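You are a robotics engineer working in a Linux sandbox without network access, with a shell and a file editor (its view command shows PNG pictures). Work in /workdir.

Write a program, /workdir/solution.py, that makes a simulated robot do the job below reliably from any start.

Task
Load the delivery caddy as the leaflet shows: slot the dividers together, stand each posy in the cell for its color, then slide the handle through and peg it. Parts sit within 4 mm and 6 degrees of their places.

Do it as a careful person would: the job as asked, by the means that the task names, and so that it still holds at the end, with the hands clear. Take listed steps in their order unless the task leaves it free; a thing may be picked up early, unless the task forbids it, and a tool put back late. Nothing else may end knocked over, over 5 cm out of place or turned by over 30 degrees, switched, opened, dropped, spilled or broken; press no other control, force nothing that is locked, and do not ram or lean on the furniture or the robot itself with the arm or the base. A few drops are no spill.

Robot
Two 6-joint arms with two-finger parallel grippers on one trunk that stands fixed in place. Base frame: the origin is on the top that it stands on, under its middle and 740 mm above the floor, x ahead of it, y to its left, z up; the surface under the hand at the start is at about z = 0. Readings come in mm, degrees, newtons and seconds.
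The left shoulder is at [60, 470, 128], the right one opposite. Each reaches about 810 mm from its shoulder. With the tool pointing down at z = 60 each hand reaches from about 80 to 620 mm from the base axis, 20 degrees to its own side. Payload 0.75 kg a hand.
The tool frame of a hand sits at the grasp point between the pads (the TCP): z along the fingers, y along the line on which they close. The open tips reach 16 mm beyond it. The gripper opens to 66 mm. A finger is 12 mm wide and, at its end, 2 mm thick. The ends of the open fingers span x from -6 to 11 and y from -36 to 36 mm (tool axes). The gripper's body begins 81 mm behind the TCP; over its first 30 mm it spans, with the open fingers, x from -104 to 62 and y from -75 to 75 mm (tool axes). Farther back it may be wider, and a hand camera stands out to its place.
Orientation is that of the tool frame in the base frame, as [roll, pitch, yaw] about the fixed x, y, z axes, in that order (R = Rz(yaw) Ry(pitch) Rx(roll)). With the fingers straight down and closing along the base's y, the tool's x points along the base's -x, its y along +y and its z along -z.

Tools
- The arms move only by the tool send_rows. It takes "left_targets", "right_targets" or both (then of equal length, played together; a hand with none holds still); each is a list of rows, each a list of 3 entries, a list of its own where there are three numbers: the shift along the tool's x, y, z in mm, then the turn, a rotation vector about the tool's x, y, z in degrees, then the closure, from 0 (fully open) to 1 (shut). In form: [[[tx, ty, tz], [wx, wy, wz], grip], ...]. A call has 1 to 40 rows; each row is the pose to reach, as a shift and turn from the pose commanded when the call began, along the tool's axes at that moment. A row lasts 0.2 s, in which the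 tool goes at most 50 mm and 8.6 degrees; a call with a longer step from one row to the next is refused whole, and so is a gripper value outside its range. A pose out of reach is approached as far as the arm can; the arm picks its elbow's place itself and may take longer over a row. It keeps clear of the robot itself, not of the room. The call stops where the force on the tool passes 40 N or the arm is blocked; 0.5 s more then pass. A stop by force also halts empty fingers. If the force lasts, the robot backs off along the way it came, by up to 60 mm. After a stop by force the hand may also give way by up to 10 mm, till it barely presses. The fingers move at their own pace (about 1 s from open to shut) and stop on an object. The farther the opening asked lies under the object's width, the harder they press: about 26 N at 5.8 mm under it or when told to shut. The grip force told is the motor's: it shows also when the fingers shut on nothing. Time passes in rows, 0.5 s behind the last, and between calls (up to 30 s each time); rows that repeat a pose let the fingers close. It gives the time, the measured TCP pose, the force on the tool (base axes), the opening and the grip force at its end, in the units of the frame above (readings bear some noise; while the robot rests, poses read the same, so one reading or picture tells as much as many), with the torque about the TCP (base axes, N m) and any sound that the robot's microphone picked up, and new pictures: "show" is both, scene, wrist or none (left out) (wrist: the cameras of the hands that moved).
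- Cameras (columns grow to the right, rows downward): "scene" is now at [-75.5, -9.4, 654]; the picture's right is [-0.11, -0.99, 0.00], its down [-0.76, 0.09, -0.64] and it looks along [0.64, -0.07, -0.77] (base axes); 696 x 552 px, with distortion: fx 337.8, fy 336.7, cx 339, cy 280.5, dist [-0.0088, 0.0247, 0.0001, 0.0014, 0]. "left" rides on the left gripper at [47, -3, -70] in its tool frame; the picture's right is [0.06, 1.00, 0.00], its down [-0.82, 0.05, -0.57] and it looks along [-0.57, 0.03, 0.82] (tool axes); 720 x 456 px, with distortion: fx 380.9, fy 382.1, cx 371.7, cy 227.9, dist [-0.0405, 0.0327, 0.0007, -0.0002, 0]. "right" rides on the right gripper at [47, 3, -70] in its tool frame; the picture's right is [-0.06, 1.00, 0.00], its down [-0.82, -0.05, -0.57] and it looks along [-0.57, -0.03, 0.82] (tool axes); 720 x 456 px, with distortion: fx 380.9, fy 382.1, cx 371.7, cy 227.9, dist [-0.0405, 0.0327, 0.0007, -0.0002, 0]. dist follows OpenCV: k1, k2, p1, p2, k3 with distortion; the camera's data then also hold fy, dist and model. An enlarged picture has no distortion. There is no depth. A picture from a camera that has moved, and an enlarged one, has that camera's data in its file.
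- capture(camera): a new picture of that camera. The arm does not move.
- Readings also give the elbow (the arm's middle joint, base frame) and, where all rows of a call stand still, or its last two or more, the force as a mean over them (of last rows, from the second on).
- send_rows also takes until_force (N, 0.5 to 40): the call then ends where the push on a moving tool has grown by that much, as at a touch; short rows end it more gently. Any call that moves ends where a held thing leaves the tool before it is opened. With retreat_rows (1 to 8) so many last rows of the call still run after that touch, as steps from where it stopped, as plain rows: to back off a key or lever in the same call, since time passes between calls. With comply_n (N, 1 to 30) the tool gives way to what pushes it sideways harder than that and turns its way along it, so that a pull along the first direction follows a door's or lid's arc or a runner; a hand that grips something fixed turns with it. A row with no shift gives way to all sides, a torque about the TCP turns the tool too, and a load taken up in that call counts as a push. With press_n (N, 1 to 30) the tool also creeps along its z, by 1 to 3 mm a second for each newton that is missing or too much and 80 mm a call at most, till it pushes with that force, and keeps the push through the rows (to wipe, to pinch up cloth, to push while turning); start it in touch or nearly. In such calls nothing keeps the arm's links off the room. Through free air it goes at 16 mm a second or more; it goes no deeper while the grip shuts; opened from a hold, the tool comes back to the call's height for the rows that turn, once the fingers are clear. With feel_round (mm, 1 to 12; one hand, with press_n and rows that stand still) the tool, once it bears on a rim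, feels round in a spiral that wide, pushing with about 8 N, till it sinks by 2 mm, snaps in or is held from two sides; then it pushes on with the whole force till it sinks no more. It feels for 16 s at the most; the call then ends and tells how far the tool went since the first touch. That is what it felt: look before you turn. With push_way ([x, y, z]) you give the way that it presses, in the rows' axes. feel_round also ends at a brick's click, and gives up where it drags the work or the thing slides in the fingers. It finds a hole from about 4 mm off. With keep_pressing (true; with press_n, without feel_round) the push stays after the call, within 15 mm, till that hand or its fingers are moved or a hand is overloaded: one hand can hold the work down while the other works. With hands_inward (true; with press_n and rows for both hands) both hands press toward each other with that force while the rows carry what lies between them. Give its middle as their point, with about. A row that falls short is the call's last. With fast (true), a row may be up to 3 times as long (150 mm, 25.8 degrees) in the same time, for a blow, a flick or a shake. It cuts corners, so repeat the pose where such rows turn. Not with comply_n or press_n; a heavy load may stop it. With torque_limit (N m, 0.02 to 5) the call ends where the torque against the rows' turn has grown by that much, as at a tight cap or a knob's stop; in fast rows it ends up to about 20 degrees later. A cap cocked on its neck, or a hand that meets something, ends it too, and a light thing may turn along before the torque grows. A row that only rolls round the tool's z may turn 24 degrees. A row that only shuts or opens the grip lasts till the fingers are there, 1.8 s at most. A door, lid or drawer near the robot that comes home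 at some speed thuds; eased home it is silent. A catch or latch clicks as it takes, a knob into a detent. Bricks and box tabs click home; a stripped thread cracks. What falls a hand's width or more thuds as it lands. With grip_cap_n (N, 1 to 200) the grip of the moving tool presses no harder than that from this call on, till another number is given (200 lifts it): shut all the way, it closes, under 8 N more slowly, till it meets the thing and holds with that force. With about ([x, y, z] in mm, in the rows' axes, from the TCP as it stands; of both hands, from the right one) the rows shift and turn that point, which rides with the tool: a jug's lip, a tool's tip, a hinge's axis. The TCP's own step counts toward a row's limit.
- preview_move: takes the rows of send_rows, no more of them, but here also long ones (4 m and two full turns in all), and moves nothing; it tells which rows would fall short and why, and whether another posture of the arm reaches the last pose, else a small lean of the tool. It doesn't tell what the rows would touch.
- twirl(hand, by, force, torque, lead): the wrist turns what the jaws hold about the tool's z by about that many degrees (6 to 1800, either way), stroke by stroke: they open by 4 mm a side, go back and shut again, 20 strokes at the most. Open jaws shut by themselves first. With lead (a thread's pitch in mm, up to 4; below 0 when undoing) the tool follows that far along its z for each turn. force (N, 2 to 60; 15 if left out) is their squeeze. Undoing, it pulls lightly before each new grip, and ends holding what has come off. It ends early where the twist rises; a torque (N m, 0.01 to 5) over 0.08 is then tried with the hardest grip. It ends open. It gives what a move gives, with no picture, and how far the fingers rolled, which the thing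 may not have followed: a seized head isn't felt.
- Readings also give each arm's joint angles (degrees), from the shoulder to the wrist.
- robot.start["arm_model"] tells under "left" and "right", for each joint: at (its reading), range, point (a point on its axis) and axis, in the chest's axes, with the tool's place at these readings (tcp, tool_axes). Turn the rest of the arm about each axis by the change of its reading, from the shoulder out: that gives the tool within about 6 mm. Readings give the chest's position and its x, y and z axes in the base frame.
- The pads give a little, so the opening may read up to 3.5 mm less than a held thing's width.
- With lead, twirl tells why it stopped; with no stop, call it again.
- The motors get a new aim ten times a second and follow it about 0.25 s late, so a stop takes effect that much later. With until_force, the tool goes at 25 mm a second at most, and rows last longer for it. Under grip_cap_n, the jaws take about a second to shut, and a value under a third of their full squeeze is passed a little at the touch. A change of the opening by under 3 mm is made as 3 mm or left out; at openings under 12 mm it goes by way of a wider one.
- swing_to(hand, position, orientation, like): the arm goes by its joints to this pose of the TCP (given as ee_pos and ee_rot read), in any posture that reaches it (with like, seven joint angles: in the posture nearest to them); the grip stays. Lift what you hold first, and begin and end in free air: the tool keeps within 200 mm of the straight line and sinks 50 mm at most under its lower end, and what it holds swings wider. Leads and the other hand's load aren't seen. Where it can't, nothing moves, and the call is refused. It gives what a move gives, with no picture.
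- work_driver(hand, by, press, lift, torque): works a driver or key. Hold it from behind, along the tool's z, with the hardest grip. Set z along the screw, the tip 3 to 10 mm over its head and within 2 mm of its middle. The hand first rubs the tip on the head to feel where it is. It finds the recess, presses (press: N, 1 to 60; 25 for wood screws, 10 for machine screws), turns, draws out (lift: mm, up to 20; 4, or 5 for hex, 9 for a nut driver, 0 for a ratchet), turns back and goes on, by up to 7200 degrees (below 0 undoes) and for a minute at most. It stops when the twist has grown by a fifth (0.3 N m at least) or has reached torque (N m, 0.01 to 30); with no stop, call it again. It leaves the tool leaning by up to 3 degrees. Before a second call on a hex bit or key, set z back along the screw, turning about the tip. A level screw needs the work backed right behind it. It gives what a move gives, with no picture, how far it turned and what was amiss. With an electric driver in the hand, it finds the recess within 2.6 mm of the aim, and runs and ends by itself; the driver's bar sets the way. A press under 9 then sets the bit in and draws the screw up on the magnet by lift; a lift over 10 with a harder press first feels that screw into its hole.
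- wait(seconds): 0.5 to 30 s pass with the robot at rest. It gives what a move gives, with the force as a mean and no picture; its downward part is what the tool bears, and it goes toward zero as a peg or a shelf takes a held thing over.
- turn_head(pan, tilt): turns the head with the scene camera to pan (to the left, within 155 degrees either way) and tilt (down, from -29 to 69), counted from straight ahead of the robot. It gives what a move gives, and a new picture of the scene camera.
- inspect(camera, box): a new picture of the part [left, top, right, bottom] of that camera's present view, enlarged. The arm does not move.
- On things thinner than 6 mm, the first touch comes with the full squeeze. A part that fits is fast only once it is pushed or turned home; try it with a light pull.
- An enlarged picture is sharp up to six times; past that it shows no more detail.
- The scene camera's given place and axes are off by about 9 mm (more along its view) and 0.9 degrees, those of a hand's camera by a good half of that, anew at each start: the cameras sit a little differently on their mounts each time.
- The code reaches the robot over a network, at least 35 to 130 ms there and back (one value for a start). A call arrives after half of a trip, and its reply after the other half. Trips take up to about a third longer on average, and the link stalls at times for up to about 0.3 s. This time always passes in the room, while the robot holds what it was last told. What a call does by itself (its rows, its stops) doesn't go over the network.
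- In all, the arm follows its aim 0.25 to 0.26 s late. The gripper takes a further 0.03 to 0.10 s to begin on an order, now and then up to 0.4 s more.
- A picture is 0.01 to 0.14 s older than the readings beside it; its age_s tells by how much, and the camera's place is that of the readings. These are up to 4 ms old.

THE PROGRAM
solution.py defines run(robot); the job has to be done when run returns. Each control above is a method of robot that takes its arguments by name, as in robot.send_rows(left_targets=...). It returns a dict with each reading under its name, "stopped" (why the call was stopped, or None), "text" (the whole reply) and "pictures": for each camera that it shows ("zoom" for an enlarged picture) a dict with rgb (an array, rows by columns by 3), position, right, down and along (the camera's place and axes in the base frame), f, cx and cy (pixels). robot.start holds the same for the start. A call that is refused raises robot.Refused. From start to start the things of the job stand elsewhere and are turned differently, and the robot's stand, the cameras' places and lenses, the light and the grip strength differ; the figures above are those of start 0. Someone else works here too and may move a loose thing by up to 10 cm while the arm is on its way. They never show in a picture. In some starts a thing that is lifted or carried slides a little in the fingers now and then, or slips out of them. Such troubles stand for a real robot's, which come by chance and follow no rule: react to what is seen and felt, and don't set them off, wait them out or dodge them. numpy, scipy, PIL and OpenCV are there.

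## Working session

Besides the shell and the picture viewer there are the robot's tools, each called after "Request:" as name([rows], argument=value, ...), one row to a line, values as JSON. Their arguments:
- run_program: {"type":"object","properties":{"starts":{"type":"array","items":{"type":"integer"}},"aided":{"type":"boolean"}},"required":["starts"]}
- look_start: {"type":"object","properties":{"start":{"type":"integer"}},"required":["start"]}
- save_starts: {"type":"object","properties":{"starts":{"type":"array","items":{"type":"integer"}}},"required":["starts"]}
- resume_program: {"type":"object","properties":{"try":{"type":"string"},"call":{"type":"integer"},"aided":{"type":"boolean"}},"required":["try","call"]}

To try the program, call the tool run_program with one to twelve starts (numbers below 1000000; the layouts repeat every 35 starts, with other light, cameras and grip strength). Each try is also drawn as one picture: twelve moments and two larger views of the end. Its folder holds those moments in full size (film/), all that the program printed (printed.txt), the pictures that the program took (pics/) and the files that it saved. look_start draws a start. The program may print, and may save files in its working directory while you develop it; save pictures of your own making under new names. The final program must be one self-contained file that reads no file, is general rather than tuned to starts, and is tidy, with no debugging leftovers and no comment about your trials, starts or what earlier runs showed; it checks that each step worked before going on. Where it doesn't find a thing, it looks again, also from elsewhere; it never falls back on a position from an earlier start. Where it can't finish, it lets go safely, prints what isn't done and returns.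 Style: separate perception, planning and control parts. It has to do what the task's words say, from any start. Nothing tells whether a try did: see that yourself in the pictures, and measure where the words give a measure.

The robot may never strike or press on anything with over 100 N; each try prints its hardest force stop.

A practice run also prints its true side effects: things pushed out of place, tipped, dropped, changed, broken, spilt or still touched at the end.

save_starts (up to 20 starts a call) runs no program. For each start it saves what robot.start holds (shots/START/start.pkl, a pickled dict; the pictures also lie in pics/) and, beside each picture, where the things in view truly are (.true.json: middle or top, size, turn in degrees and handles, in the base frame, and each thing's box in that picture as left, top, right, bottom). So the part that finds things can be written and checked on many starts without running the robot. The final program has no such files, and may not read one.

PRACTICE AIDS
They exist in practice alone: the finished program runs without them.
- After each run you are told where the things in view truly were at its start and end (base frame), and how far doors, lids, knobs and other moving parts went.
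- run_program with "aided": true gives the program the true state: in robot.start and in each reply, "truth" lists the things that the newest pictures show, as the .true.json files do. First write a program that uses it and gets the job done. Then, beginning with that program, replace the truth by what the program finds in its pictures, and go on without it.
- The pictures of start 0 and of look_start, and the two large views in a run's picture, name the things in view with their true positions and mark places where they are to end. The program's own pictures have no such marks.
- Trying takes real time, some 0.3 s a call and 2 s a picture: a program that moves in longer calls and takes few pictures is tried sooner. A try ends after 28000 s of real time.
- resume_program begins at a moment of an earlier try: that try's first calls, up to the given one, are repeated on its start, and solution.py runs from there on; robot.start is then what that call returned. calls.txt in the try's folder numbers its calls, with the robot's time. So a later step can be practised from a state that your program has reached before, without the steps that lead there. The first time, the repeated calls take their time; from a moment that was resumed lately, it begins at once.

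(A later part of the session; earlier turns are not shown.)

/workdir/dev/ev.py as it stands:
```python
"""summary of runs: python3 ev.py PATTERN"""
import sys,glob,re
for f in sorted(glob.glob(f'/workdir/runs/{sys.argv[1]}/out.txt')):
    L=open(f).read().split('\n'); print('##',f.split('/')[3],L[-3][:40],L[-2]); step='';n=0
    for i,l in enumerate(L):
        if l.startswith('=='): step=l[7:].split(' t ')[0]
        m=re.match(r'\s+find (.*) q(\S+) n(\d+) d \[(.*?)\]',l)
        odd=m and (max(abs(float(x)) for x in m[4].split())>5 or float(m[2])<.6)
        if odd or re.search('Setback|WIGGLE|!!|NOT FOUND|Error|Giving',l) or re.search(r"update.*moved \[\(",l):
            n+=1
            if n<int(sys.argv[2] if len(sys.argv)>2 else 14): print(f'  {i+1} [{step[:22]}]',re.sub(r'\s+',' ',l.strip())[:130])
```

Request:
run_program(starts=[212,213,215,216,220,221,225,226,229,231,232,234], aided=true)

```text
start 212: the program ran to its end; ended at 893 s after 610 calls; force stops 0; side effects: none; picture: runs/021_start212/film.png
truly, at the start (base frame, mm): delivery caddy middle [336.0, 162.0, 87.0], turned 93.0 degrees; long divider middle [403.0, 546.0, 28.0], turned 6.0 degrees; short divider middle [332.0, 502.0, 28.0], turned 6.0 degrees; short divider middle [481.0, 517.0, 28.0], turned 6.0 degrees; short divider middle [410.0, 474.0, 28.0], turned 6.0 degrees; table posy middle [414.0, -34.0, 62.0], turned 172.0 degrees; table posy middle [542.0, -186.0, 62.0], turned -20.0 degrees; table posy middle [505.0, -77.0, 62.0], turned -46.0 degrees; table posy middle [134.0, -45.0, 62.0], turned 45.0 degrees; table posy middle [144.0, -159.0, 62.0], turned -158.0 degrees; table posy middle [405.0, -123.0, 62.0], turned -35.0 degrees; table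 posy middle [310.0, -29.0, 62.0], turned 84.0 degrees; table posy middle [224.0, -61.0, 62.0], turned 115.0 degrees; handle bar middle [104.0, 220.0, 9.0], turned 73.0 degrees; handle peg middle [281.0, 393.0, 8.0], turned -97.0 degrees; handle peg middle [216.0, 188.0, 8.0], turned 111.0 degrees
truly, at the end (base frame, mm): delivery caddy middle [336.0, 162.0, 87.0], turned 93.0 degrees; long divider middle [336.0, 162.0, 32.0], turned -87.0 degrees; short divider middle [333.0, 226.0, 32.0], turned 3.0 degrees; short divider middle [336.0, 162.0, 32.0], turned 3.0 degrees; short divider middle [339.0, 99.0, 32.0], turned 3.0 degrees; table posy middle [301.0, 255.0, 72.0], turned -156.0 degrees; table posy middle [302.0, 191.0, 72.0], turned 53.0 degrees; table posy middle [306.0, 130.0, 72.0], turned -33.0 degrees; table posy middle [363.0, 258.0, 72.0], turned -132.0 degrees; table posy middle [311.0, 65.0, 72.0], turned -125.0 degrees; table posy middle [366.0, 196.0, 72.0], turned 28.0 degrees; table posy middle [371.0, 132.0, 72.0], turned 76.0 degrees; table posy middle [372.0, 69.0, 72.0], turned 49.0 degrees; handle bar middle [336.0, 160.0, 151.0], turned 93.0 degrees; handle peg middle [327.0, 306.0, 157.0], turned 18.0 degrees; handle peg middle [344.0, 14.0, 157.0], turned 166.0 degrees
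0 setbacks; The caddy is loaded. done 610 243 1021

start 213: the program ran to its end; ended at 1042 s after 726 calls; force stops 0; side effects: none; picture: runs/021_start213/film.png
truly, at the start (base frame, mm): delivery caddy middle [345.0, 80.0, 87.0], turned -90.0 degrees; long divider middle [452.0, 409.0, 28.0], turned -3.0 degrees; short divider middle [376.0, 377.0, 28.0], turned -3.0 degrees; short divider middle [525.0, 369.0, 28.0], turned -3.0 degrees; short divider middle [449.0, 337.0, 28.0], turned -3.0 degrees; table posy middle [171.0, -189.0, 62.0], turned 8.0 degrees; table posy middle [294.0, -133.0, 62.0], turned 82.0 degrees; table posy middle [366.0, -121.0, 62.0], turned 88.0 degrees; table posy middle [513.0, -193.0, 62.0], turned 79.0 degrees; table posy middle [657.0, -240.0, 62.0], turned 109.0 degrees; table posy middle [473.0, -73.0, 62.0], turned 171.0 degrees; table posy middle [469.0, 115.0, 62.0], turned -175.0 degrees; table posy middle [400.0, -252.0, 62.0], turned 84.0 degrees; handle bar middle [126.0, 103.0, 9.0], turned 70.0 degrees; handle peg middle [338.0, 247.0, 8.0], turned -24.0 degrees; handle peg middle [417.0, 260.0, 8.0], turned 84.0 degrees
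truly, at the end (base frame, mm): delivery caddy middle [283.0, 76.0, 87.0], turned -91.0 degrees; long divider middle [283.0, 76.0, 32.0], turned -91.0 degrees; short divider middle [282.0, 12.0, 32.0], turned -1.0 degrees; short divider middle [284.0, 139.0, 32.0], turned -1.0 degrees; short divider middle [283.0, 76.0, 32.0], turned -1.0 degrees; table posy middle [316.0, 107.0, 72.0], turned 36.0 degrees; table posy middle [314.0, 44.0, 72.0], turned 70.0 degrees; table posy middle [314.0, -21.0, 72.0], turned 77.0 degrees; table posy middle [249.0, -19.0, 72.0], turned -4.0 degrees; table posy middle [318.0, 169.0, 72.0], turned 177.0 degrees; table posy middle [254.0, 171.0, 72.0], turned -144.0 degrees; table posy middle [253.0, 108.0, 72.0], turned -176.0 degrees; table posy middle [252.0, 42.0, 72.0], turned 146.0 degrees; handle bar middle [283.0, 73.0, 151.0], turned 89.0 degrees; handle peg middle [279.0, -73.0, 157.0], turned -173.0 degrees; handle peg middle [287.0, 219.0, 157.0], turned -29.0 degrees
3 setbacks; The caddy is loaded. done 726 309 1220

start 215: the program ran to its end; ended at 827 s after 569 calls; force stops 1, the hardest at 40 N; side effects: none; picture: runs/021_start215/film.png
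truly, at the start (base frame, mm): delivery caddy middle [320.0, 158.0, 87.0], turned -88.0 degrees; long divider middle [394.0, 468.0, 28.0], turned -5.0 degrees; short divider middle [315.0, 440.0, 28.0], turned -5.0 degrees; short divider middle [465.0, 425.0, 28.0], turned -5.0 degrees; short divider middle [387.0, 397.0, 28.0], turned -5.0 degrees; table posy middle [454.0, -192.0, 62.0], turned -5.0 degrees; table posy middle [129.0, -5.0, 62.0], turned -104.0 degrees; table posy middle [473.0, 157.0, 62.0], turned -98.0 degrees; table posy middle [87.0, 104.0, 62.0], turned 127.0 degrees; table posy middle [127.0, -203.0, 62.0], turned 143.0 degrees; table posy middle [374.0, -84.0, 62.0], turned 180.0 degrees; table posy middle [249.0, -191.0, 62.0], turned -157.0 degrees; table posy middle [449.0, 2.0, 62.0], turned 16.0 degrees; handle bar middle [199.0, 104.0, 9.0], turned -92.0 degrees; handle peg middle [178.0, 402.0, 8.0], turned 7.0 degrees; handle peg middle [151.0, 352.0, 8.0], turned 98.0 degrees
truly, at the end (base frame, mm): delivery caddy middle [320.0, 158.0, 87.0], turned -88.0 degrees; long divider middle [320.0, 158.0, 32.0], turned -88.0 degrees; short divider middle [320.0, 158.0, 32.0], turned 2.0 degrees; short divider middle [318.0, 222.0, 32.0], turned 2.0 degrees; short divider middle [322.0, 95.0, 32.0], turned 2.0 degrees; table posy middle [287.0, 251.0, 72.0], turned 87.0 degrees; table posy middle [354.0, 129.0, 72.0], turned -79.0 degrees; table posy middle [292.0, 127.0, 72.0], turned -13.0 degrees; table posy middle [350.0, 255.0, 72.0], turned -161.0 degrees; table posy middle [292.0, 62.0, 72.0], turned -155.0 degrees; table posy middle [351.0, 191.0, 72.0], turned -138.0 degrees; table posy middle [288.0, 190.0, 72.0], turned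 156.0 degrees; table posy middle [354.0, 64.0, 72.0], turned -20.0 degrees; handle bar middle [320.0, 156.0, 151.0], turned -88.0 degrees; handle peg middle [316.0, 302.0, 157.0], turned 17.0 degrees; handle peg middle [325.0, 10.0, 157.0], turned -163.0 degrees
1 setbacks; The caddy is loaded. done 569 242 983

start 216: the program ran to its end; ended at 751 s after 542 calls; force stops 0; side effects: none; picture: runs/021_start216/film.png
truly, at the start (base frame, mm): delivery caddy middle [398.0, 57.0, 87.0], turned -86.0 degrees; long divider middle [389.0, 345.0, 28.0], turned 5.0 degrees; short divider middle [317.0, 303.0, 28.0], turned 5.0 degrees; short divider middle [466.0, 315.0, 28.0], turned 5.0 degrees; short divider middle [394.0, 273.0, 28.0], turned 5.0 degrees; table posy middle [104.0, -121.0, 62.0], turned 148.0 degrees; table posy middle [454.0, -146.0, 62.0], turned 170.0 degrees; table posy middle [323.0, -330.0, 62.0], turned 163.0 degrees; table posy middle [499.0, -296.0, 62.0], turned -104.0 degrees; table posy middle [69.0, -208.0, 62.0], turned 23.0 degrees; table posy middle [410.0, -278.0, 62.0], turned -175.0 degrees; table posy middle [368.0, -147.0, 62.0], turned 163.0 degrees; table posy middle [170.0, -227.0, 62.0], turned -107.0 degrees; handle bar middle [268.0, 9.0, 9.0], turned -97.0 degrees; handle peg middle [131.0, 118.0, 8.0], turned -153.0 degrees; handle peg middle [302.0, 415.0, 8.0], turned 36.0 degrees
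truly, at the end (base frame, mm): delivery caddy middle [398.0, 57.0, 87.0], turned -86.0 degrees; long divider middle [398.0, 57.0, 32.0], turned -86.0 degrees; short divider middle [402.0, -6.0, 32.0], turned 4.0 degrees; short divider middle [398.0, 57.0, 32.0], turned 4.0 degrees; short divider middle [395.0, 120.0, 32.0], turned 4.0 degrees; table posy middle [428.0, 91.0, 72.0], turned 140.0 degrees; table posy middle [365.0, 87.0, 72.0], turned -161.0 degrees; table posy middle [369.0, 24.0, 72.0], turned -153.0 degrees; table posy middle [375.0, -40.0, 72.0], turned -130.0 degrees; table posy middle [425.0, 154.0, 72.0], turned 117.0 degrees; table posy middle [361.0, 149.0, 72.0], turned -72.0 degrees; table posy middle [431.0, 28.0, 72.0], turned 156.0 degrees; table posy middle [435.0, -36.0, 72.0], turned -92.0 degrees; handle bar middle [398.0, 57.0, 151.0], turned -86.0 degrees; handle peg middle [408.0, -88.0, 157.0], turned -162.0 degrees; handle peg middle [389.0, 202.0, 157.0], turned 5.0 degrees
0 setbacks; The caddy is loaded. done 542 228 904

start 220: the program ran to its end; ended at 841 s after 576 calls; force stops 0; side effects: none; picture: runs/021_start220/film.png
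truly, at the start (base frame, mm): delivery caddy middle [342.0, 21.0, 87.0], turned -85.0 degrees; long divider middle [420.0, 372.0, 28.0], turned 9.0 degrees; short divider middle [351.0, 325.0, 28.0], turned 9.0 degrees; short divider middle [499.0, 349.0, 28.0], turned 9.0 degrees; short divider middle [431.0, 301.0, 28.0], turned 9.0 degrees; table posy middle [568.0, -255.0, 62.0], turned 45.0 degrees; table posy middle [233.0, -319.0, 62.0], turned -30.0 degrees; table posy middle [667.0, -296.0, 62.0], turned 0.0 degrees; table posy middle [75.0, -297.0, 62.0], turned 71.0 degrees; table posy middle [151.0, -65.0, 62.0], turned 127.0 degrees; table posy middle [381.0, -310.0, 62.0], turned 99.0 degrees; table posy middle [382.0, -196.0, 62.0], turned 68.0 degrees; table posy middle [116.0, -194.0, 62.0], turned 102.0 degrees; handle bar middle [229.0, 13.0, 9.0], turned -88.0 degrees; handle peg middle [122.0, 106.0, 8.0], turned -165.0 degrees; handle peg middle [439.0, 192.0, 8.0], turned 75.0 degrees
truly, at the end (base frame, mm): delivery caddy middle [342.0, 21.0, 87.0], turned -85.0 degrees; long divider middle [342.0, 21.0, 32.0], turned -85.0 degrees; short divider middle [347.0, -42.0, 32.0], turned 5.0 degrees; short divider middle [337.0, 85.0, 32.0], turned 5.0 degrees; short divider middle [343.0, 21.0, 32.0], turned 5.0 degrees; table posy middle [302.0, 114.0, 72.0], turned 124.0 degrees; table posy middle [306.0, 51.0, 72.0], turned 52.0 degrees; table posy middle [313.0, -13.0, 72.0], turned 16.0 degrees; table posy middle [319.0, -75.0, 72.0], turned 56.0 degrees; table posy middle [365.0, 119.0, 72.0], turned 92.0 degrees; table posy middle [371.0, 57.0, 72.0], turned 147.0 degrees; table posy middle [376.0, -7.0, 72.0], turned 63.0 degrees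; table posy middle [382.0, -71.0, 72.0], turned 98.0 degrees; handle bar middle [342.0, 21.0, 151.0], turned -85.0 degrees; handle peg middle [329.0, 166.0, 157.0], turned 9.0 degrees; handle peg middle [356.0, -124.0, 157.0], turned 170.0 degrees
0 setbacks; The caddy is loaded. done 576 241 960

start 221: the program ran to its end; ended at 858 s after 569 calls; force stops 0; side effects: none; picture: runs/021_start221/film.png
truly, at the start (base frame, mm): delivery caddy middle [324.0, 158.0, 87.0], turned -81.0 degrees; long divider middle [442.0, 441.0, 28.0], turned 4.0 degrees; short divider middle [370.0, 400.0, 28.0], turned 4.0 degrees; short divider middle [519.0, 411.0, 28.0], turned 4.0 degrees; short divider middle [447.0, 369.0, 28.0], turned 4.0 degrees; table posy middle [300.0, -245.0, 62.0], turned 75.0 degrees; table posy middle [395.0, -31.0, 62.0], turned 174.0 degrees; table posy middle [426.0, -208.0, 62.0], turned -87.0 degrees; table posy middle [330.0, -163.0, 62.0], turned 154.0 degrees; table posy middle [254.0, -42.0, 62.0], turned 22.0 degrees; table posy middle [94.0, 1.0, 62.0], turned 15.0 degrees; table posy middle [598.0, -158.0, 62.0], turned -83.0 degrees; table posy middle [142.0, -110.0, 62.0], turned -95.0 degrees; handle bar middle [461.0, 51.0, 9.0], turned -95.0 degrees; handle peg middle [218.0, 518.0, 8.0], turned -106.0 degrees; handle peg middle [115.0, 150.0, 8.0], turned -172.0 degrees
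truly, at the end (base frame, mm): delivery caddy middle [324.0, 158.0, 87.0], turned -81.0 degrees; long divider middle [323.0, 158.0, 32.0], turned -81.0 degrees; short divider middle [333.0, 95.0, 32.0], turned 9.0 degrees; short divider middle [314.0, 221.0, 32.0], turned 9.0 degrees; short divider middle [323.0, 158.0, 32.0], turned 9.0 degrees; table posy middle [350.0, 195.0, 72.0], turned 164.0 degrees; table posy middle [360.0, 132.0, 72.0], turned 173.0 degrees; table posy middle [298.0, 123.0, 72.0], turned -18.0 degrees; table posy middle [308.0, 60.0, 72.0], turned 173.0 degrees; table posy middle [340.0, 256.0, 72.0], turned 121.0 degrees; table posy middle [278.0, 247.0, 72.0], turned -156.0 degrees; table posy middle [288.0, 184.0, 72.0], turned -26.0 degrees; table posy middle [368.0, 70.0, 72.0], turned -67.0 degrees; handle bar middle [324.0, 159.0, 151.0], turned -81.0 degrees; handle peg middle [347.0, 14.0, 157.0], turned -157.0 degrees; handle peg middle [302.0, 302.0, 157.0], turned 9.0 degrees
0 setbacks; The caddy is loaded. done 569 231 1001

start 225: the program ran to its end; ended at 985 s after 719 calls; force stops 0; side effects: none; picture: runs/021_start225/film.png
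truly, at the start (base frame, mm): delivery caddy middle [341.0, 67.0, 87.0], turned -93.0 degrees; long divider middle [418.0, 340.0, 28.0], turned -1.0 degrees; short divider middle [343.0, 306.0, 28.0], turned -1.0 degrees; short divider middle [493.0, 303.0, 28.0], turned -1.0 degrees; short divider middle [417.0, 268.0, 28.0], turned -1.0 degrees; table posy middle [332.0, -257.0, 62.0], turned -43.0 degrees; table posy middle [48.0, -228.0, 62.0], turned 29.0 degrees; table posy middle [333.0, -165.0, 62.0], turned 46.0 degrees; table posy middle [190.0, -211.0, 62.0], turned 34.0 degrees; table posy middle [440.0, -309.0, 62.0], turned -174.0 degrees; table posy middle [470.0, -208.0, 62.0], turned -24.0 degrees; table posy middle [619.0, -261.0, 62.0], turned 44.0 degrees; table posy middle [192.0, -326.0, 62.0], turned -117.0 degrees; handle bar middle [144.0, 44.0, 9.0], turned -104.0 degrees; handle peg middle [481.0, 221.0, 8.0], turned -179.0 degrees; handle peg middle [244.0, 382.0, 8.0], turned -48.0 degrees
truly, at the end (base frame, mm): delivery caddy middle [424.0, 42.0, 87.0], turned -95.0 degrees; long divider middle [424.0, 42.0, 32.0], turned 85.0 degrees; short divider middle [419.0, -22.0, 32.0], turned -5.0 degrees; short divider middle [430.0, 105.0, 32.0], turned -5.0 degrees; short divider middle [424.0, 41.0, 32.0], turned -5.0 degrees; table posy middle [400.0, 139.0, 72.0], turned -57.0 degrees; table posy middle [455.0, 7.0, 72.0], turned 138.0 degrees; table posy middle [449.0, -56.0, 72.0], turned 31.0 degrees; table posy middle [464.0, 133.0, 72.0], turned 139.0 degrees; table posy middle [385.0, -50.0, 72.0], turned -169.0 degrees; table posy middle [459.0, 71.0, 72.0], turned 11.0 degrees; table posy middle [396.0, 78.0, 72.0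], turned 73.0 degrees; table posy middle [391.0, 14.0, 72.0], turned -82.0 degrees; handle bar middle [425.0, 40.0, 151.0], turned -94.0 degrees; handle peg middle [436.0, 185.0, 157.0], turned -20.0 degrees; handle peg middle [413.0, -104.0, 157.0], turned -168.0 degrees
2 setbacks; The caddy is loaded. done 719 302 1140

start 226: the program ran to its end; ended at 778 s after 546 calls; force stops 0; side effects: none; picture: runs/021_start226/film.png
truly, at the start (base frame, mm): delivery caddy middle [390.0, 24.0, 87.0], turned 78.0 degrees; long divider middle [430.0, 363.0, 28.0], turned -6.0 degrees; short divider middle [352.0, 335.0, 28.0], turned -6.0 degrees; short divider middle [501.0, 319.0, 28.0], turned -6.0 degrees; short divider middle [423.0, 291.0, 28.0], turned -6.0 degrees; table posy middle [275.0, -354.0, 62.0], turned 19.0 degrees; table posy middle [402.0, -294.0, 62.0], turned -84.0 degrees; table posy middle [609.0, -279.0, 62.0], turned -125.0 degrees; table posy middle [305.0, -173.0, 62.0], turned -73.0 degrees; table posy middle [399.0, -214.0, 62.0], turned -154.0 degrees; table posy middle [497.0, -236.0, 62.0], turned -86.0 degrees; table posy middle [44.0, -109.0, 62.0], turned -64.0 degrees; table posy middle [93.0, -256.0, 62.0], turned 103.0 degrees; handle bar middle [186.0, 61.0, 9.0], turned 86.0 degrees; handle peg middle [237.0, 349.0, 8.0], turned -172.0 degrees; handle peg middle [121.0, 224.0, 8.0], turned 96.0 degrees
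truly, at the end (base frame, mm): delivery caddy middle [391.0, 24.0, 87.0], turned 78.0 degrees; long divider middle [391.0, 25.0, 32.0], turned -102.0 degrees; short divider middle [377.0, -38.0, 32.0], turned -12.0 degrees; short divider middle [404.0, 87.0, 32.0], turned -12.0 degrees; short divider middle [391.0, 24.0, 32.0], turned -12.0 degrees; table posy middle [429.0, 49.0, 72.0], turned 66.0 degrees; table posy middle [416.0, -14.0, 72.0], turned -87.0 degrees; table posy middle [355.0, 0.0, 72.0], turned -128.0 degrees; table posy middle [442.0, 110.0, 72.0], turned -87.0 degrees; table posy middle [341.0, -62.0, 72.0], turned 170.0 degrees; table posy middle [380.0, 123.0, 72.0], turned -89.0 degrees; table posy middle [368.0, 61.0, 72.0], turned -96.0 degrees; table posy middle [402.0, -75.0, 72.0], turned 83.0 degrees; handle bar middle [391.0, 23.0, 151.0], turned 78.0 degrees; handle peg middle [360.0, -120.0, 157.0], turned 148.0 degrees; handle peg middle [422.0, 165.0, 157.0], turned -12.0 degrees
0 setbacks; The caddy is loaded. done 546 225 940

start 229: the program ran to its end; ended at 806 s after 584 calls; force stops 0; side effects: none; picture: runs/021_start229/film.png
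truly, at the start (base frame, mm): delivery caddy middle [354.0, 84.0, 87.0], turned -86.0 degrees; long divider middle [395.0, 382.0, 28.0], turned -6.0 degrees; short divider middle [316.0, 354.0, 28.0], turned -6.0 degrees; short divider middle [466.0, 338.0, 28.0], turned -6.0 degrees; short divider middle [387.0, 310.0, 28.0], turned -6.0 degrees; table posy middle [292.0, -288.0, 62.0], turned 90.0 degrees; table posy middle [347.0, -184.0, 62.0], turned 73.0 degrees; table posy middle [558.0, -324.0, 62.0], turned -147.0 degrees; table posy middle [111.0, -109.0, 62.0], turned -137.0 degrees; table posy middle [56.0, -214.0, 62.0], turned 81.0 degrees; table posy middle [374.0, -288.0, 62.0], turned -82.0 degrees; table posy middle [461.0, -181.0, 62.0], turned 152.0 degrees; table posy middle [170.0, -279.0, 62.0], turned -129.0 degrees; handle bar middle [225.0, -38.0, 9.0], turned -81.0 degrees; handle peg middle [141.0, 42.0, 8.0], turned -116.0 degrees; handle peg middle [125.0, 267.0, 8.0], turned -150.0 degrees
truly, at the end (base frame, mm): delivery caddy middle [354.0, 84.0, 87.0], turned -86.0 degrees; long divider middle [354.0, 84.0, 32.0], turned -86.0 degrees; short divider middle [354.0, 85.0, 32.0], turned 4.0 degrees; short divider middle [350.0, 148.0, 32.0], turned 4.0 degrees; short divider middle [358.0, 21.0, 32.0], turned 4.0 degrees; table posy middle [316.0, 175.0, 72.0], turned 52.0 degrees; table posy middle [387.0, 57.0, 72.0], turned 84.0 degrees; table posy middle [393.0, -8.0, 72.0], turned -154.0 degrees; table posy middle [379.0, 180.0, 72.0], turned 141.0 degrees; table posy middle [330.0, -12.0, 72.0], turned 144.0 degrees; table posy middle [384.0, 118.0, 72.0], turned -132.0 degrees; table posy middle [320.0, 114.0, 72.0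], turned -164.0 degrees; table posy middle [325.0, 52.0, 72.0], turned -106.0 degrees; handle bar middle [354.0, 82.0, 151.0], turned -86.0 degrees; handle peg middle [343.0, 227.0, 157.0], turned -11.0 degrees; handle peg middle [365.0, -64.0, 157.0], turned 109.0 degrees
1 setbacks; The caddy is loaded. done 584 242 949

start 231: the program ran to its end; ended at 744 s after 549 calls; force stops 0; side effects: none; picture: runs/021_start231/film.png
truly, at the start (base frame, mm): delivery caddy middle [322.0, 14.0, 87.0], turned -91.0 degrees; long divider middle [400.0, 331.0, 28.0], turned 0.0 degrees; short divider middle [325.0, 295.0, 28.0], turned 0.0 degrees; short divider middle [475.0, 295.0, 28.0], turned 0.0 degrees; short divider middle [400.0, 259.0, 28.0], turned 0.0 degrees; table posy middle [421.0, -189.0, 62.0], turned 8.0 degrees; table posy middle [329.0, -233.0, 62.0], turned 18.0 degrees; table posy middle [574.0, -240.0, 62.0], turned 61.0 degrees; table posy middle [84.0, -118.0, 62.0], turned 48.0 degrees; table posy middle [452.0, 56.0, 62.0], turned 35.0 degrees; table posy middle [294.0, -334.0, 62.0], turned 56.0 degrees; table posy middle [224.0, -200.0, 62.0], turned 162.0 degrees; table posy middle [616.0, -337.0, 62.0], turned 81.0 degrees; handle bar middle [219.0, 36.0, 9.0], turned -89.0 degrees; handle peg middle [401.0, 399.0, 8.0], turned -15.0 degrees; handle peg middle [168.0, 20.0, 8.0], turned 1.0 degrees
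truly, at the end (base frame, mm): delivery caddy middle [322.0, 14.0, 87.0], turned -91.0 degrees; long divider middle [322.0, 14.0, 32.0], turned -91.0 degrees; short divider middle [320.0, -50.0, 32.0], turned -1.0 degrees; short divider middle [324.0, 77.0, 32.0], turned -1.0 degrees; short divider middle [322.0, 15.0, 32.0], turned -1.0 degrees; table posy middle [294.0, 111.0, 72.0], turned -33.0 degrees; table posy middle [292.0, 46.0, 72.0], turned 47.0 degrees; table posy middle [290.0, -16.0, 72.0], turned 70.0 degrees; table posy middle [289.0, -81.0, 72.0], turned 87.0 degrees; table posy middle [355.0, 107.0, 72.0], turned 56.0 degrees; table posy middle [355.0, 46.0, 72.0], turned 65.0 degrees; table posy middle [353.0, -18.0, 72.0], turned 165.0 degrees; table posy middle [352.0, -80.0, 72.0], turned -26.0 degrees; handle bar middle [322.0, 13.0, 151.0], turned -91.0 degrees; handle peg middle [319.0, -132.0, 157.0], turned -166.0 degrees; handle peg middle [326.0, 158.0, 157.0], turned -16.0 degrees
0 setbacks; The caddy is loaded. done 549 229 909

start 232: the program ran to its end; ended at 842 s after 619 calls; force stops 0; side effects: none; picture: runs/021_start232/film.png
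truly, at the start (base frame, mm): delivery caddy middle [327.0, 20.0, 87.0], turned -92.0 degrees; long divider middle [408.0, 364.0, 28.0], turned 11.0 degrees; short divider middle [342.0, 314.0, 28.0], turned 11.0 degrees; short divider middle [489.0, 343.0, 28.0], turned 11.0 degrees; short divider middle [422.0, 294.0, 28.0], turned 11.0 degrees; table posy middle [531.0, -347.0, 62.0], turned 166.0 degrees; table posy middle [300.0, -231.0, 62.0], turned -98.0 degrees; table posy middle [569.0, -242.0, 62.0], turned 37.0 degrees; table posy middle [213.0, -189.0, 62.0], turned -97.0 degrees; table posy middle [143.0, -95.0, 62.0], turned -172.0 degrees; table posy middle [470.0, 33.0, 62.0], turned -167.0 degrees; table posy middle [394.0, -192.0, 62.0], turned 67.0 degrees; table posy middle [354.0, -339.0, 62.0], turned -114.0 degrees; handle bar middle [214.0, 24.0, 9.0], turned -87.0 degrees; handle peg middle [255.0, 217.0, 8.0], turned 2.0 degrees; handle peg middle [457.0, 200.0, 8.0], turned 124.0 degrees
truly, at the end (base frame, mm): delivery caddy middle [328.0, 20.0, 87.0], turned -92.0 degrees; long divider middle [328.0, 20.0, 32.0], turned -92.0 degrees; short divider middle [325.0, -44.0, 32.0], turned -2.0 degrees; short divider middle [331.0, 83.0, 32.0], turned -2.0 degrees; short divider middle [328.0, 20.0, 32.0], turned -3.0 degrees; table posy middle [301.0, 116.0, 72.0], turned -107.0 degrees; table posy middle [360.0, -13.0, 72.0], turned 159.0 degrees; table posy middle [296.0, -10.0, 72.0], turned 43.0 degrees; table posy middle [294.0, -76.0, 72.0], turned -91.0 degrees; table posy middle [365.0, 114.0, 72.0], turned -135.0 degrees; table posy middle [362.0, 51.0, 72.0], turned -161.0 degrees; table posy middle [299.0, 52.0, 72.0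], turned 95.0 degrees; table posy middle [356.0, -76.0, 72.0], turned -148.0 degrees; handle bar middle [328.0, 17.0, 151.0], turned -92.0 degrees; handle peg middle [334.0, 163.0, 157.0], turned -107.0 degrees; handle peg middle [322.0, -129.0, 157.0], turned 143.0 degrees
2 setbacks; The caddy is loaded. done 619 266 1007

start 234: the program ran to its end; ended at 784 s after 563 calls; force stops 0; side effects: none; picture: runs/021_start234/film.png
truly, at the start (base frame, mm): delivery caddy middle [334.0, 1.0, 87.0], turned -110.0 degrees; long divider middle [370.0, 303.0, 28.0], turned -7.0 degrees; short divider middle [291.0, 276.0, 28.0], turned -7.0 degrees; short divider middle [440.0, 258.0, 28.0], turned -7.0 degrees; short divider middle [361.0, 231.0, 28.0], turned -7.0 degrees; table posy middle [536.0, -314.0, 62.0], turned -17.0 degrees; table posy middle [31.0, -259.0, 62.0], turned 107.0 degrees; table posy middle [268.0, -291.0, 62.0], turned 1.0 degrees; table posy middle [158.0, -249.0, 62.0], turned 32.0 degrees; table posy middle [256.0, -386.0, 62.0], turned 4.0 degrees; table posy middle [412.0, -336.0, 62.0], turned 27.0 degrees; table posy middle [391.0, -234.0, 62.0], turned 16.0 degrees; table posy middle [107.0, -26.0, 62.0], turned 36.0 degrees; handle bar middle [175.0, 1.0, 9.0], turned -88.0 degrees; handle peg middle [88.0, 128.0, 8.0], turned -126.0 degrees; handle peg middle [275.0, 351.0, 8.0], turned 146.0 degrees
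truly, at the end (base frame, mm): delivery caddy middle [314.0, -44.0, 87.0], turned -110.0 degrees; long divider middle [313.0, -44.0, 32.0], turned -110.0 degrees; short divider middle [313.0, -45.0, 32.0], turned -20.0 degrees; short divider middle [335.0, 15.0, 32.0], turned -20.0 degrees; short divider middle [291.0, -104.0, 32.0], turned -20.0 degrees; table posy middle [317.0, 55.0, 72.0], turned 44.0 degrees; table posy middle [293.0, -5.0, 72.0], turned -123.0 degrees; table posy middle [274.0, -64.0, 72.0], turned 12.0 degrees; table posy middle [251.0, -124.0, 72.0], turned 21.0 degrees; table posy middle [375.0, 35.0, 72.0], turned 4.0 degrees; table posy middle [355.0, -25.0, 72.0], turned 38.0 degrees; table posy middle [332.0, -85.0, 72.0], turned -4.0 degrees; table posy middle [311.0, -143.0, 72.0], turned 61.0 degrees; handle bar middle [314.0, -45.0, 151.0], turned -110.0 degrees; handle peg middle [364.0, 92.0, 157.0], turned -175.0 degrees; handle peg middle [265.0, -181.0, 157.0], turned 145.0 degrees
1 setbacks; The caddy is loaded. done 563 233 954
```

```bash
cd /workdir/dev; python3 ev.py "$(ls ../runs | tail -1 | cut -c1-3)*" 10
```

```text
## 021_start212 The caddy is loaded. done 610 243 1021
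## 021_start213 The caddy is loaded. done 726 309 1220
  2 [] Setback: the left hand's camera does not find the caddy.
  5 [] update 5 lost ['peg'] moved [('caddy', [296.0, 69.0, 0.0]), ('peg', [433.0, 250.0, 7.0])]
  224 [handle] update 10 lost [] moved [('peg', [350.0, 238.0, 8.0])]
  236 [handle] find bar q0.97 n670 d [ 0.6 0.1 0.6 -0.7 -8.4 -0.5] o 78
  257 [left peg] find peg q0.76 n179 d [ -0.3 3.5 -0.2 -0. 0. -14.3] o 84
  268 [left peg] Setback: the left peg is not in its place.
  280 [left peg] WIGGLE peg 2.0 lag 10.2 call 655
  281 [left peg] WIGGLE peg 3.5 lag 9.1 call 656
  282 [left peg] Setback: the peg does not go in.
## 021_start215 The caddy is loaded. done 569 242 983
  125 [white posy of the back] find white posy q0.50 n74 d [-0.8 -0.3 -0. 0. 0. 0. ] o 37
  126 [white posy of the back] NOT FOUND white posy [(0.4, 36)] call 270 o 38
  128 [white posy of the back] !! call 272 send_rows stopped in row 3 (left hand): the force on the tool passed its limit at 40 N (the readings are from after th
  129 [white posy of the back] Setback: the left arm stopped: stopped in row 3 (left hand): the force on the tool passed its limit at 40 N (the readings are from
  150 [pink posy of the front] NOT FOUND pink posy [(0.58, 47)] call 313 o 45
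  198 [purple posy of the fro] find purple posy q0.78 n39 d [ 3.1 0.1 4.3 0.6 5.7 -0.5] o 62
  262 [right peg] NOT FOUND peg [(0.55, 82)] call 521 o 88
  273 [right peg] WIGGLE peg 2.0 lag 9.8 call 551
  274 [right peg] WIGGLE peg 3.5 lag 9.6 call 552
## 021_start216 The caddy is loaded. done 542 228 904
  157 [white posy of the fron] find white posy q0.87 n131 d [10. -2.3 5.6 0.2 1.7 -0.3] o 49
## 021_start220 The caddy is loaded. done 576 241 960
  81 [yellow posy of the bac] NOT FOUND yellow posy [(0.6, 50)] call 200 o 23
  99 [pink posy of the back ] find pink posy q0.87 n143 d [ 2.3 -0.2 12.5 0.4 0.1 -0.2] o 29
  159 [white posy of the fron] find white posy q0.76 n139 d [ 7. -0.4 9.8 0.6 3.4 -0.3] o 50
  175 [yellow posy of the fro] find yellow posy q0.85 n143 d [12.1 -2.4 9.2 1.6 7. -0.7] o 56
  217 [handle] update 3 lost [] moved [('peg', [444.0, 198.0, 8.0])]
## 021_start221 The caddy is loaded. done 569 231 1001
## 021_start225 The caddy is loaded. done 719 302 1140
  2 [] Setback: the left hand's camera does not find the caddy.
  5 [] Setback: the left hand's camera does not find the caddy.
  8 [] update 8 lost [] moved [('caddy', [413.0, 36.0, 0.0])]
  17 [long divider] find long divider q0.89 n871 d [ 2.2 -0.3 7.7 -0.7 -12.4 -1.3] o 3
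  19 [long divider] find long divider q0.85 n820 d [ 0.1 0.7 5.3 0.7 -7.6 0.1] o 4
  64 [middle short divider] find short divider q0.84 n210 d [ 1.7 5.9 -0.9 -0.1 -0.1 0.6] o 20
  73 [middle short divider] WIGGLE short divider 2.0 lag 7.5 call 294
  83 [left short divider] find short divider q0.96 n272 d [-0.8 9.5 0.1 0. 0. 1.2] o 25
  87 [left short divider] find short divider q0.51 n203 d [ 3. -0.3 9.2 0.1 24.5 0.8] o 27
## 021_start226 The caddy is loaded. done 546 225 940
## 021_start229 The caddy is loaded. done 584 242 949
  81 [yellow posy of the bac] NOT FOUND yellow posy [(0.48, 15)] call 204 o 23
  84 [yellow posy of the bac] find yellow posy q0.82 n129 d [ 8.6 -0.2 3.8 0. 8. -0. ] o 24
  131 [white posy of the back] find white posy q0.78 n95 d [10.3 1.5 4.1 -1.4 6.4 0.9] o 40
  221 [handle] WIGGLE bar 2.0 lag 10.3 call 461
  222 [handle] WIGGLE bar 3.5 lag 10.1 call 462
  223 [handle] Setback: the bar does not go in.
  266 [right peg] find peg q0.80 n232 d [-10.5 0.6 0.5 -0. -0. 0.3] o 88
## 021_start231 The caddy is loaded. done 549 229 909
  70 [left short divider] WIGGLE short divider 2.0 lag 7.1 call 180
  85 [yellow posy of the bac] find yellow posy q0.87 n159 d [10.8 -1.6 8. -0.5 2.7 0.2] o 24
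  245 [left peg] WIGGLE peg 2.0 lag 12.8 call 492
  246 [left peg] WIGGLE peg 3.5 lag 11.2 call 493
## 021_start232 The caddy is loaded. done 619 266 1007
  211 [handle] update 3 lost [] moved [('peg', [471.0, 193.0, 7.0])]
  221 [handle] Setback: the peg has been moved.
  228 [handle] Setback: the peg has been moved.
  231 [handle] update 10 lost [] moved [('peg', [170.0, -62.0, 8.0])]
## 021_start234 The caddy is loaded. done 563 233 954
  172 [yellow posy of the fro] !! call 378 send_rows stopped in row 5 (left hand): the arm was blocked; the commanded pose is now the measured one | []
  173 [yellow posy of the fro] Setback: the left arm stopped: stopped in row 5 (left hand): the arm was blocked; the commanded pose is now the measured one.
```

```bash
cd /workdir; ls runs | tail -30; ls dev dev/src; wc -l dev/src/*
```

```text
016_start152
016_start154
016_start158
017_start145
018_start145
019_start175
019_start177
019_start178
019_start179
019_start180
019_start186
019_start187
019_start192
019_start204
019_start207
019_start208
019_start209
020_start145
021_start212
021_start213
021_start215
021_start216
021_start220
021_start221
021_start225
021_start226
021_start229
021_start231
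021_start232
021_start234
dev:
__pycache__
_e.py
a.png
build.py
c1.py
c2.py
c3.py
cache
cal.pkl
data.py
dbg.py
e1.py
e2.py
e3.py
e4.py
e5.py
ed.py
ev.py
f1.py
f2.py
f3.py
f4.py
f5.py
g1.py
g2.py
h1.py
h2.py
h3.py
h4.py
h5.py
h6.py
h7.py
kin.py
m.png
m1.png
m1.txt
m2.txt
mk.sh
mock.py
mont.py
old_sol.py
p0.py
p1.py
p2.py
p3.py
p4.py
p5.py
p6.py
p7.py
p8.py
p9.py
q1.py
q2.py
q3.py
q4.py
q5.py
q6.py
q7.py
r1.py
r2.py
r3.py
s1.py
selfc.pkl
sol.py
src
summ.py
t1.py
t2.py
t3.py
tints.pkl
trace.py
vis.py
x2.py
x3.py
x4.py
xlib.py

dev/src:
a_geometry.py
b_kit.py
c_robot.py
d_vision.py
e_calib.py
f_detect.py
f_find.py
f_scene.py
g_plan.py
h_control.py
i_job.py
   208 dev/src/a_geometry.py
   127 dev/src/b_kit.py
   138 dev/src/c_robot.py
   214 dev/src/d_vision.py
    47 dev/src/e_calib.py
    67 dev/src/f_detect.py
   127 dev/src/f_find.py
   170 dev/src/f_scene.py
   383 dev/src/g_plan.py
   240 dev/src/h_control.py
   306 dev/src/i_job.py
  2027 total
```

```bash
cd /workdir/dev; cat src/i_job.py
```

```text
# ======================================================================================
# The job
# ======================================================================================
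class Jammed(Setback):
    """A thing does not go on into its seat."""


class Job:
    """Works through the steps, checking each, and looks again when one goes wrong."""

    SETBACKS = 7                # borne in one step before giving up
    SIGHTINGS = 7               # of the caddy, to calibrate an arm

    def __init__(self, robot):
        self.rig = Rig(robot)
        self.arms = list(self.rig.arms.values())
        self.scene = Scene(self.rig)
        self.planner = Planner(self.rig, self.scene)
        self.placed = {}        # the thing of each step that is done, by the step's name
        self.block_shifted = False

    # Getting about and looking round

    def travel(self, arm, goal):
        if norm(arm.q - goal) < 2 and norm(arm.pose[:3, 3] - arm.model.tool(goal)[:3, 3]) < 6:
            return
        if not arm.in_step:
            arm.resynchronise()
        arm.travel(self.planner.route(arm, goal))

    def stand_by(self, arm, busy=()):
        """Takes the arm to its own side, from where its camera watches the caddy."""
        self.travel(arm, self.planner.lookout(arm, busy))

    def park(self):
        for arm in sorted(self.arms, key=lambda a: -a.model.side * a.pose[1, 3]):
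            above = arm.model.joints(np.array([shift(z * Z) @ arm.pose for z in (120, 80, 40)]))
            for q in above[np.isfinite(strain(above)) & (arm.pose[2, 3] < 170)][:1]:
                self.travel(arm, q)
            self.travel(arm, arm.model.joints(arm.model.parked))

    def first_look(self):
        self.park()
        for pan, tilt in ((0, 56), (0, 48), (20, 56), (-20, 56)):
            self.rig.aim_head(pan, tilt)
            with suppress(Astray):
                return self.scene.survey()
        raise Astray("the caddy is not in sight")

    def look_for(self, wanted):
        """Looks at the whole table, then from near by with the hands' cameras, till the test is met."""
        self.park()
        self.scene.survey()
        if wanted():
            return
        for arm, q in self.planner.searching_postures():
            other = self.rig.other(arm)
            self.travel(other, other.model.joints(other.model.parked))
            self.travel(arm, q)
            self.scene.update([self.rig.look(arm.hand)])
            if wanted():
                return
        raise Astray("a part is nowhere to be seen")

    def calibrate(self, arm):
        """Looks at the caddy from the postures that tell most about the arm's errors."""
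        calibration, caddy = Calibration(arm.model), self.scene.caddy
        postures = self.planner.viewpoints(arm, caddy.position + 50 * Z, (240, 400))
        for _ in range(min(2 * self.SIGHTINGS, len(postures))):
            doubts = calibration.doubt(postures)
            best = np.argmax(np.log1p((doubts / calibration.MODEL_NOISE) ** 2).sum(1) - norm(postures - arm.q, axis=1) / 400)
            self.travel(arm, postures[best])
            arm.rest()
            view = self.rig.look(arm.hand)
            spread = np.clip(1.5 * doubts[best], (2, 2, 2, 0.6, 0.6, 0.6), (14, 14, 14, 3.5, 3.5, 3.5))
            fit = camera_from_caddy(view, caddy, spread, self.scene.others(caddy))
            if fit.good(0.7, 250):
                calibration.add(view, fit)
            if len(calibration.sightings) == self.SIGHTINGS:
                break
            postures = np.delete(postures, best, axis=0)
        self.stand_by(arm)
        if len(calibration.sightings) < self.SIGHTINGS or np.median(norm(calibration.misfits(), axis=1)) > 4:
            raise Astray(f"the {arm.hand} hand's camera does not find the caddy")
        if self.scene.check_caddy() > 1.5:
            raise Astray("the caddy has been moved")

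    # Handling a thing

    def grasp(self, thing, arm, grip, width):
        arm.open_on_the_way(open_for(width))
        self.travel(arm, arm.model.joints(thing.pose @ grip @ shift(-STANDOFF * Z)))
        self.scene.check_before_grasp(arm, thing)
        self.scene.glance()
        arm.glide(thing.pose @ grip @ shift(-0.6 * STANDOFF * Z))
        try:
            arm.settle(thing.pose @ grip, 1.2, [(PAD_X, 0, 9)], tries=5)
            arm.set_opening(0, grip_cap_n=GRIPS[thing.kind].force)
            if not max(1.2, width - 4.5) < arm.opening < width + 6:
                raise Astray(f"the fingers missed the {thing}")
        except Setback:
            self.release(arm)
            raise
        hold = inv(arm.pose) @ thing.pose
        arm.held, arm.hold = thing, shift(-apply(hold @ grip, (PAD_X, 0, 9))[1] * Y) @ hold

    def pick(self, thing, arm, grip, width):
        self.grasp(thing, arm, grip, width)
        arm.taken_from, thing.carrier = thing.pose, None
        arm.glide(shift(GRIPS[thing.kind].lift * Z) @ arm.pose)

    def release(self, arm):
        arm.held = None
        arm.set_opening(max(open_for(arm.opening + 1) * (arm.closure == 1), arm.opening))
        arm.glide(arm.pose @ shift(-STANDOFF * Z))

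    def lay(self, arm, pose):
        self.travel(arm, arm.model.joints(shift(35 * Z) @ pose @ inv(arm.hold)))
        self.scene.check_in_hand(arm)
        arm.glide(shift(8 * Z) @ pose @ inv(arm.hold))
        arm.glide(shift(-0.5 * Z) @ pose @ inv(arm.hold), step=4, learn=False)
        self.release(arm)

    def hand_over(self, arm, pose, pick):
        self.travel(arm, arm.model.joints(pose @ inv(arm.hold)))
        self.scene.check_in_hand(arm)
        self.grasp(arm.held, *pick)
        pick.arm.taken_from = arm.taken_from
        self.release(arm)

    def aim(self, arm, stage):
        return self.scene.caddy.pose @ stage.pose @ inv(arm.hold)

    def advance(self, arm, stage, way):
        """Takes the held thing to a stage of its way in, and makes sure that it has got there."""
        def lag():
            return (self.aim(arm, stage) - arm.pose)[:3, 3] @ way

        caddy_before = self.scene.caddy.position
        arm.glide(self.aim(arm, stage), step=8, learn=bool(stage.tolerance))
        for radius in (2.0, 3.5):
            if lag() > 4.5:
                arm.wiggle(self.aim(arm, stage), way, radius)
        if stage.look and lag() <= 4.5:
            self.scene.check_in_hand(arm)
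            if norm(self.scene.caddy.position - caddy_before) > 9 or lag() > 8:
                raise Jammed(f"the {arm.held} pushes against the caddy")
            if not stage.tolerance:
                arm.glide(self.aim(arm, stage), learn=False)
        elif lag() > 4.5:
            raise Jammed(f"the {arm.held} does not go in")
        if stage.tolerance:
            arm.settle(self.aim(arm, stage), stage.tolerance, apply(arm.hold, arm.held.shape.corners), tries=7)

    def insert(self, step, arm, stages):
        thing, planned = arm.held, self.aim(arm, stages[0])
        self.travel(arm, arm.model.joints(planned))
        self.scene.check_in_hand(arm)
        if norm(twist_of(inv(planned) @ self.aim(arm, stages[0]))) > 8:
            return      # it has slid in the fingers, so the way in is planned anew
        arm.glide(self.aim(arm, stages[0]))
        way = self.scene.caddy.pose[:3, :3] @ unit((stages[-1].pose - stages[0].pose)[:3, 3])
        passed = []
        try:
            for stage in stages[1:]:
                passed.append(arm.pose)
                self.advance(arm, stage, way)
        except Setback:
            for pose in passed[::-1] if arm.held else []:
                arm.glide(pose, learn=False)
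            raise
        self.release(arm)
        thing.carrier, thing.seat, self.placed[step.name] = self.scene.caddy, stages[-1].pose, thing
        self.review([step])

    # The steps

    def review(self, steps):
        """Measures the things of these steps; a step whose thing is out of place is undone."""
        steps = [step for step in steps if step.name in self.placed]
        views = self.scene.caddy_views([self.placed[step.name] for step in steps])
        for step in steps:
            if not self.scene.check_seat(views, self.placed[step.name], step):
                del self.placed[step.name]
                raise Setback(f"{step.name} is not in its place")

    def make_move(self, step, things, directly=True):
        """Makes the best next move that brings one of the things nearer to the step's seat."""
        ways = ways_in(step, self.placed.get(HANDLE.name, HANDLE).seat)
        plans = [(*self.planner.next_move(thing, ways, directly), thing) for thing in things]
        _, move, thing = min(plans, key=lambda plan: plan[0])
        if move is None:
            self.put_back()
            raise Setback(f"no way was found to bring the {thing} to its place")
        self.carry_out(step, thing, move)

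    def carry_out(self, step, thing, move):
        self.stand_by(self.rig.other(move.arm), self.planner.busy_parts(thing, move))
        if isinstance(move, Pick):
            self.pick(thing, *move)
        elif isinstance(move, Lay):
            self.lay(*move)
        elif isinstance(move, HandOver):
            self.hand_over(*move)
        else:
            self.insert(step, *move)

    def spare(self, step, how_many=1):
        """The things that could serve for the step, looked for if need be."""
        def enough():
            return self.scene.caddy.pose is not None and len(self.scene.spare(step)) >= how_many

        if not enough():
            self.look_for(enough)
        return self.scene.spare(step)

    def make_room(self):
        """Shifts the peg block, once at most, if it keeps the fingers from a peg."""
        block = self.scene.peg_block
        for peg in self.scene.spare(STEPS[-1]):
            if block.pose is not None and not self.block_shifted and not self.rig.held():
                for move in self.planner.room_for(peg, block):
                    self.block_shifted = isinstance(move, Lay)
                    self.carry_out(None, block, move)

    def free_pegs(self):
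        """Lays aside pegs that the handle's ends would put out of the hands' reach."""
        pegs = self.spare(STEPS[-1], 2)
        ends = apply(self.scene.caddy.pose, [BAR_HALF * X, -BAR_HALF * X])
        for peg in sorted(pegs, key=lambda peg: peg not in self.rig.held()):
            if not self.rig.held() and norm(ends - peg.position, axis=1).min() < 100:
                self.make_move(STEPS[-1], [peg], directly=False)
            if peg in self.rig.held():
                self.make_move(STEPS[-1], [peg], directly=False)

    def place(self, step):
        if self.scene.peg_block in self.rig.held():
            self.put_back()
        if step.kind in ("bar", "peg"):
            self.make_room()
        if step is HANDLE:
            self.free_pegs()
        for _ in range(10):
            self.make_move(step, self.rig.held() or self.spare(step))
            if step.name in self.placed:
                return
        raise Setback(f"{step.name} gets no nearer to its place")

    def put_back(self):
        for arm in self.arms:
            if arm.held:
                self.lay(arm, arm.taken_from)

    def recover(self, thoroughly):
        """Frees a hand that has lost its thing, and brings the picture of the scene up to date."""
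        for arm in self.arms:
            if arm.closure == 1 and not arm.held:
                self.release(arm)
        self.scene.update([self.rig.look(hand) for hand in HANDS] + [self.rig.panorama()])
        if thoroughly or self.scene.lost():
            self.look_for(lambda: self.scene.caddy.pose is not None)

    def persist(self, action, *arguments):
        """Tries the action till it works, looking round after each setback."""
        for attempt in range(self.SETBACKS):
            try:
                if attempt:
                    self.recover(thoroughly=attempt % 2 == 0)
                return action(*arguments)
            except Setback as setback:
                print(f"Setback: {setback}.")
        raise Setback("too many setbacks")

    def undone(self):
        return [step for step in STEPS if step.name not in self.placed]

    def next_step(self):
        """Does the first step that is not done, and after the last of a kind checks all of that kind."""
        for step in self.undone()[:1]:
            self.place(step)
            if step.kind in ("posy", "peg") and all(other.kind != step.kind for other in self.undone()):
                for arm in self.arms:
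                    self.stand_by(arm)
                self.review([other for other in STEPS if other.kind == step.kind])

    def work(self):
        self.first_look()
        for arm in self.arms:
            self.persist(self.calibrate, arm)
        for _ in range(2 * len(STEPS)):
            self.persist(self.next_step)


def run(robot):
    job = Job(robot)
    try:
        job.work()
    except Setback as setback:
        print(f"Giving up: {setback}.")
        with suppress(Setback):
            job.put_back()
    with suppress(Setback):
        job.park()
    print("Not done: " + ", ".join(step.name for step in job.undone()) if job.undone() else "The caddy is loaded.")
```

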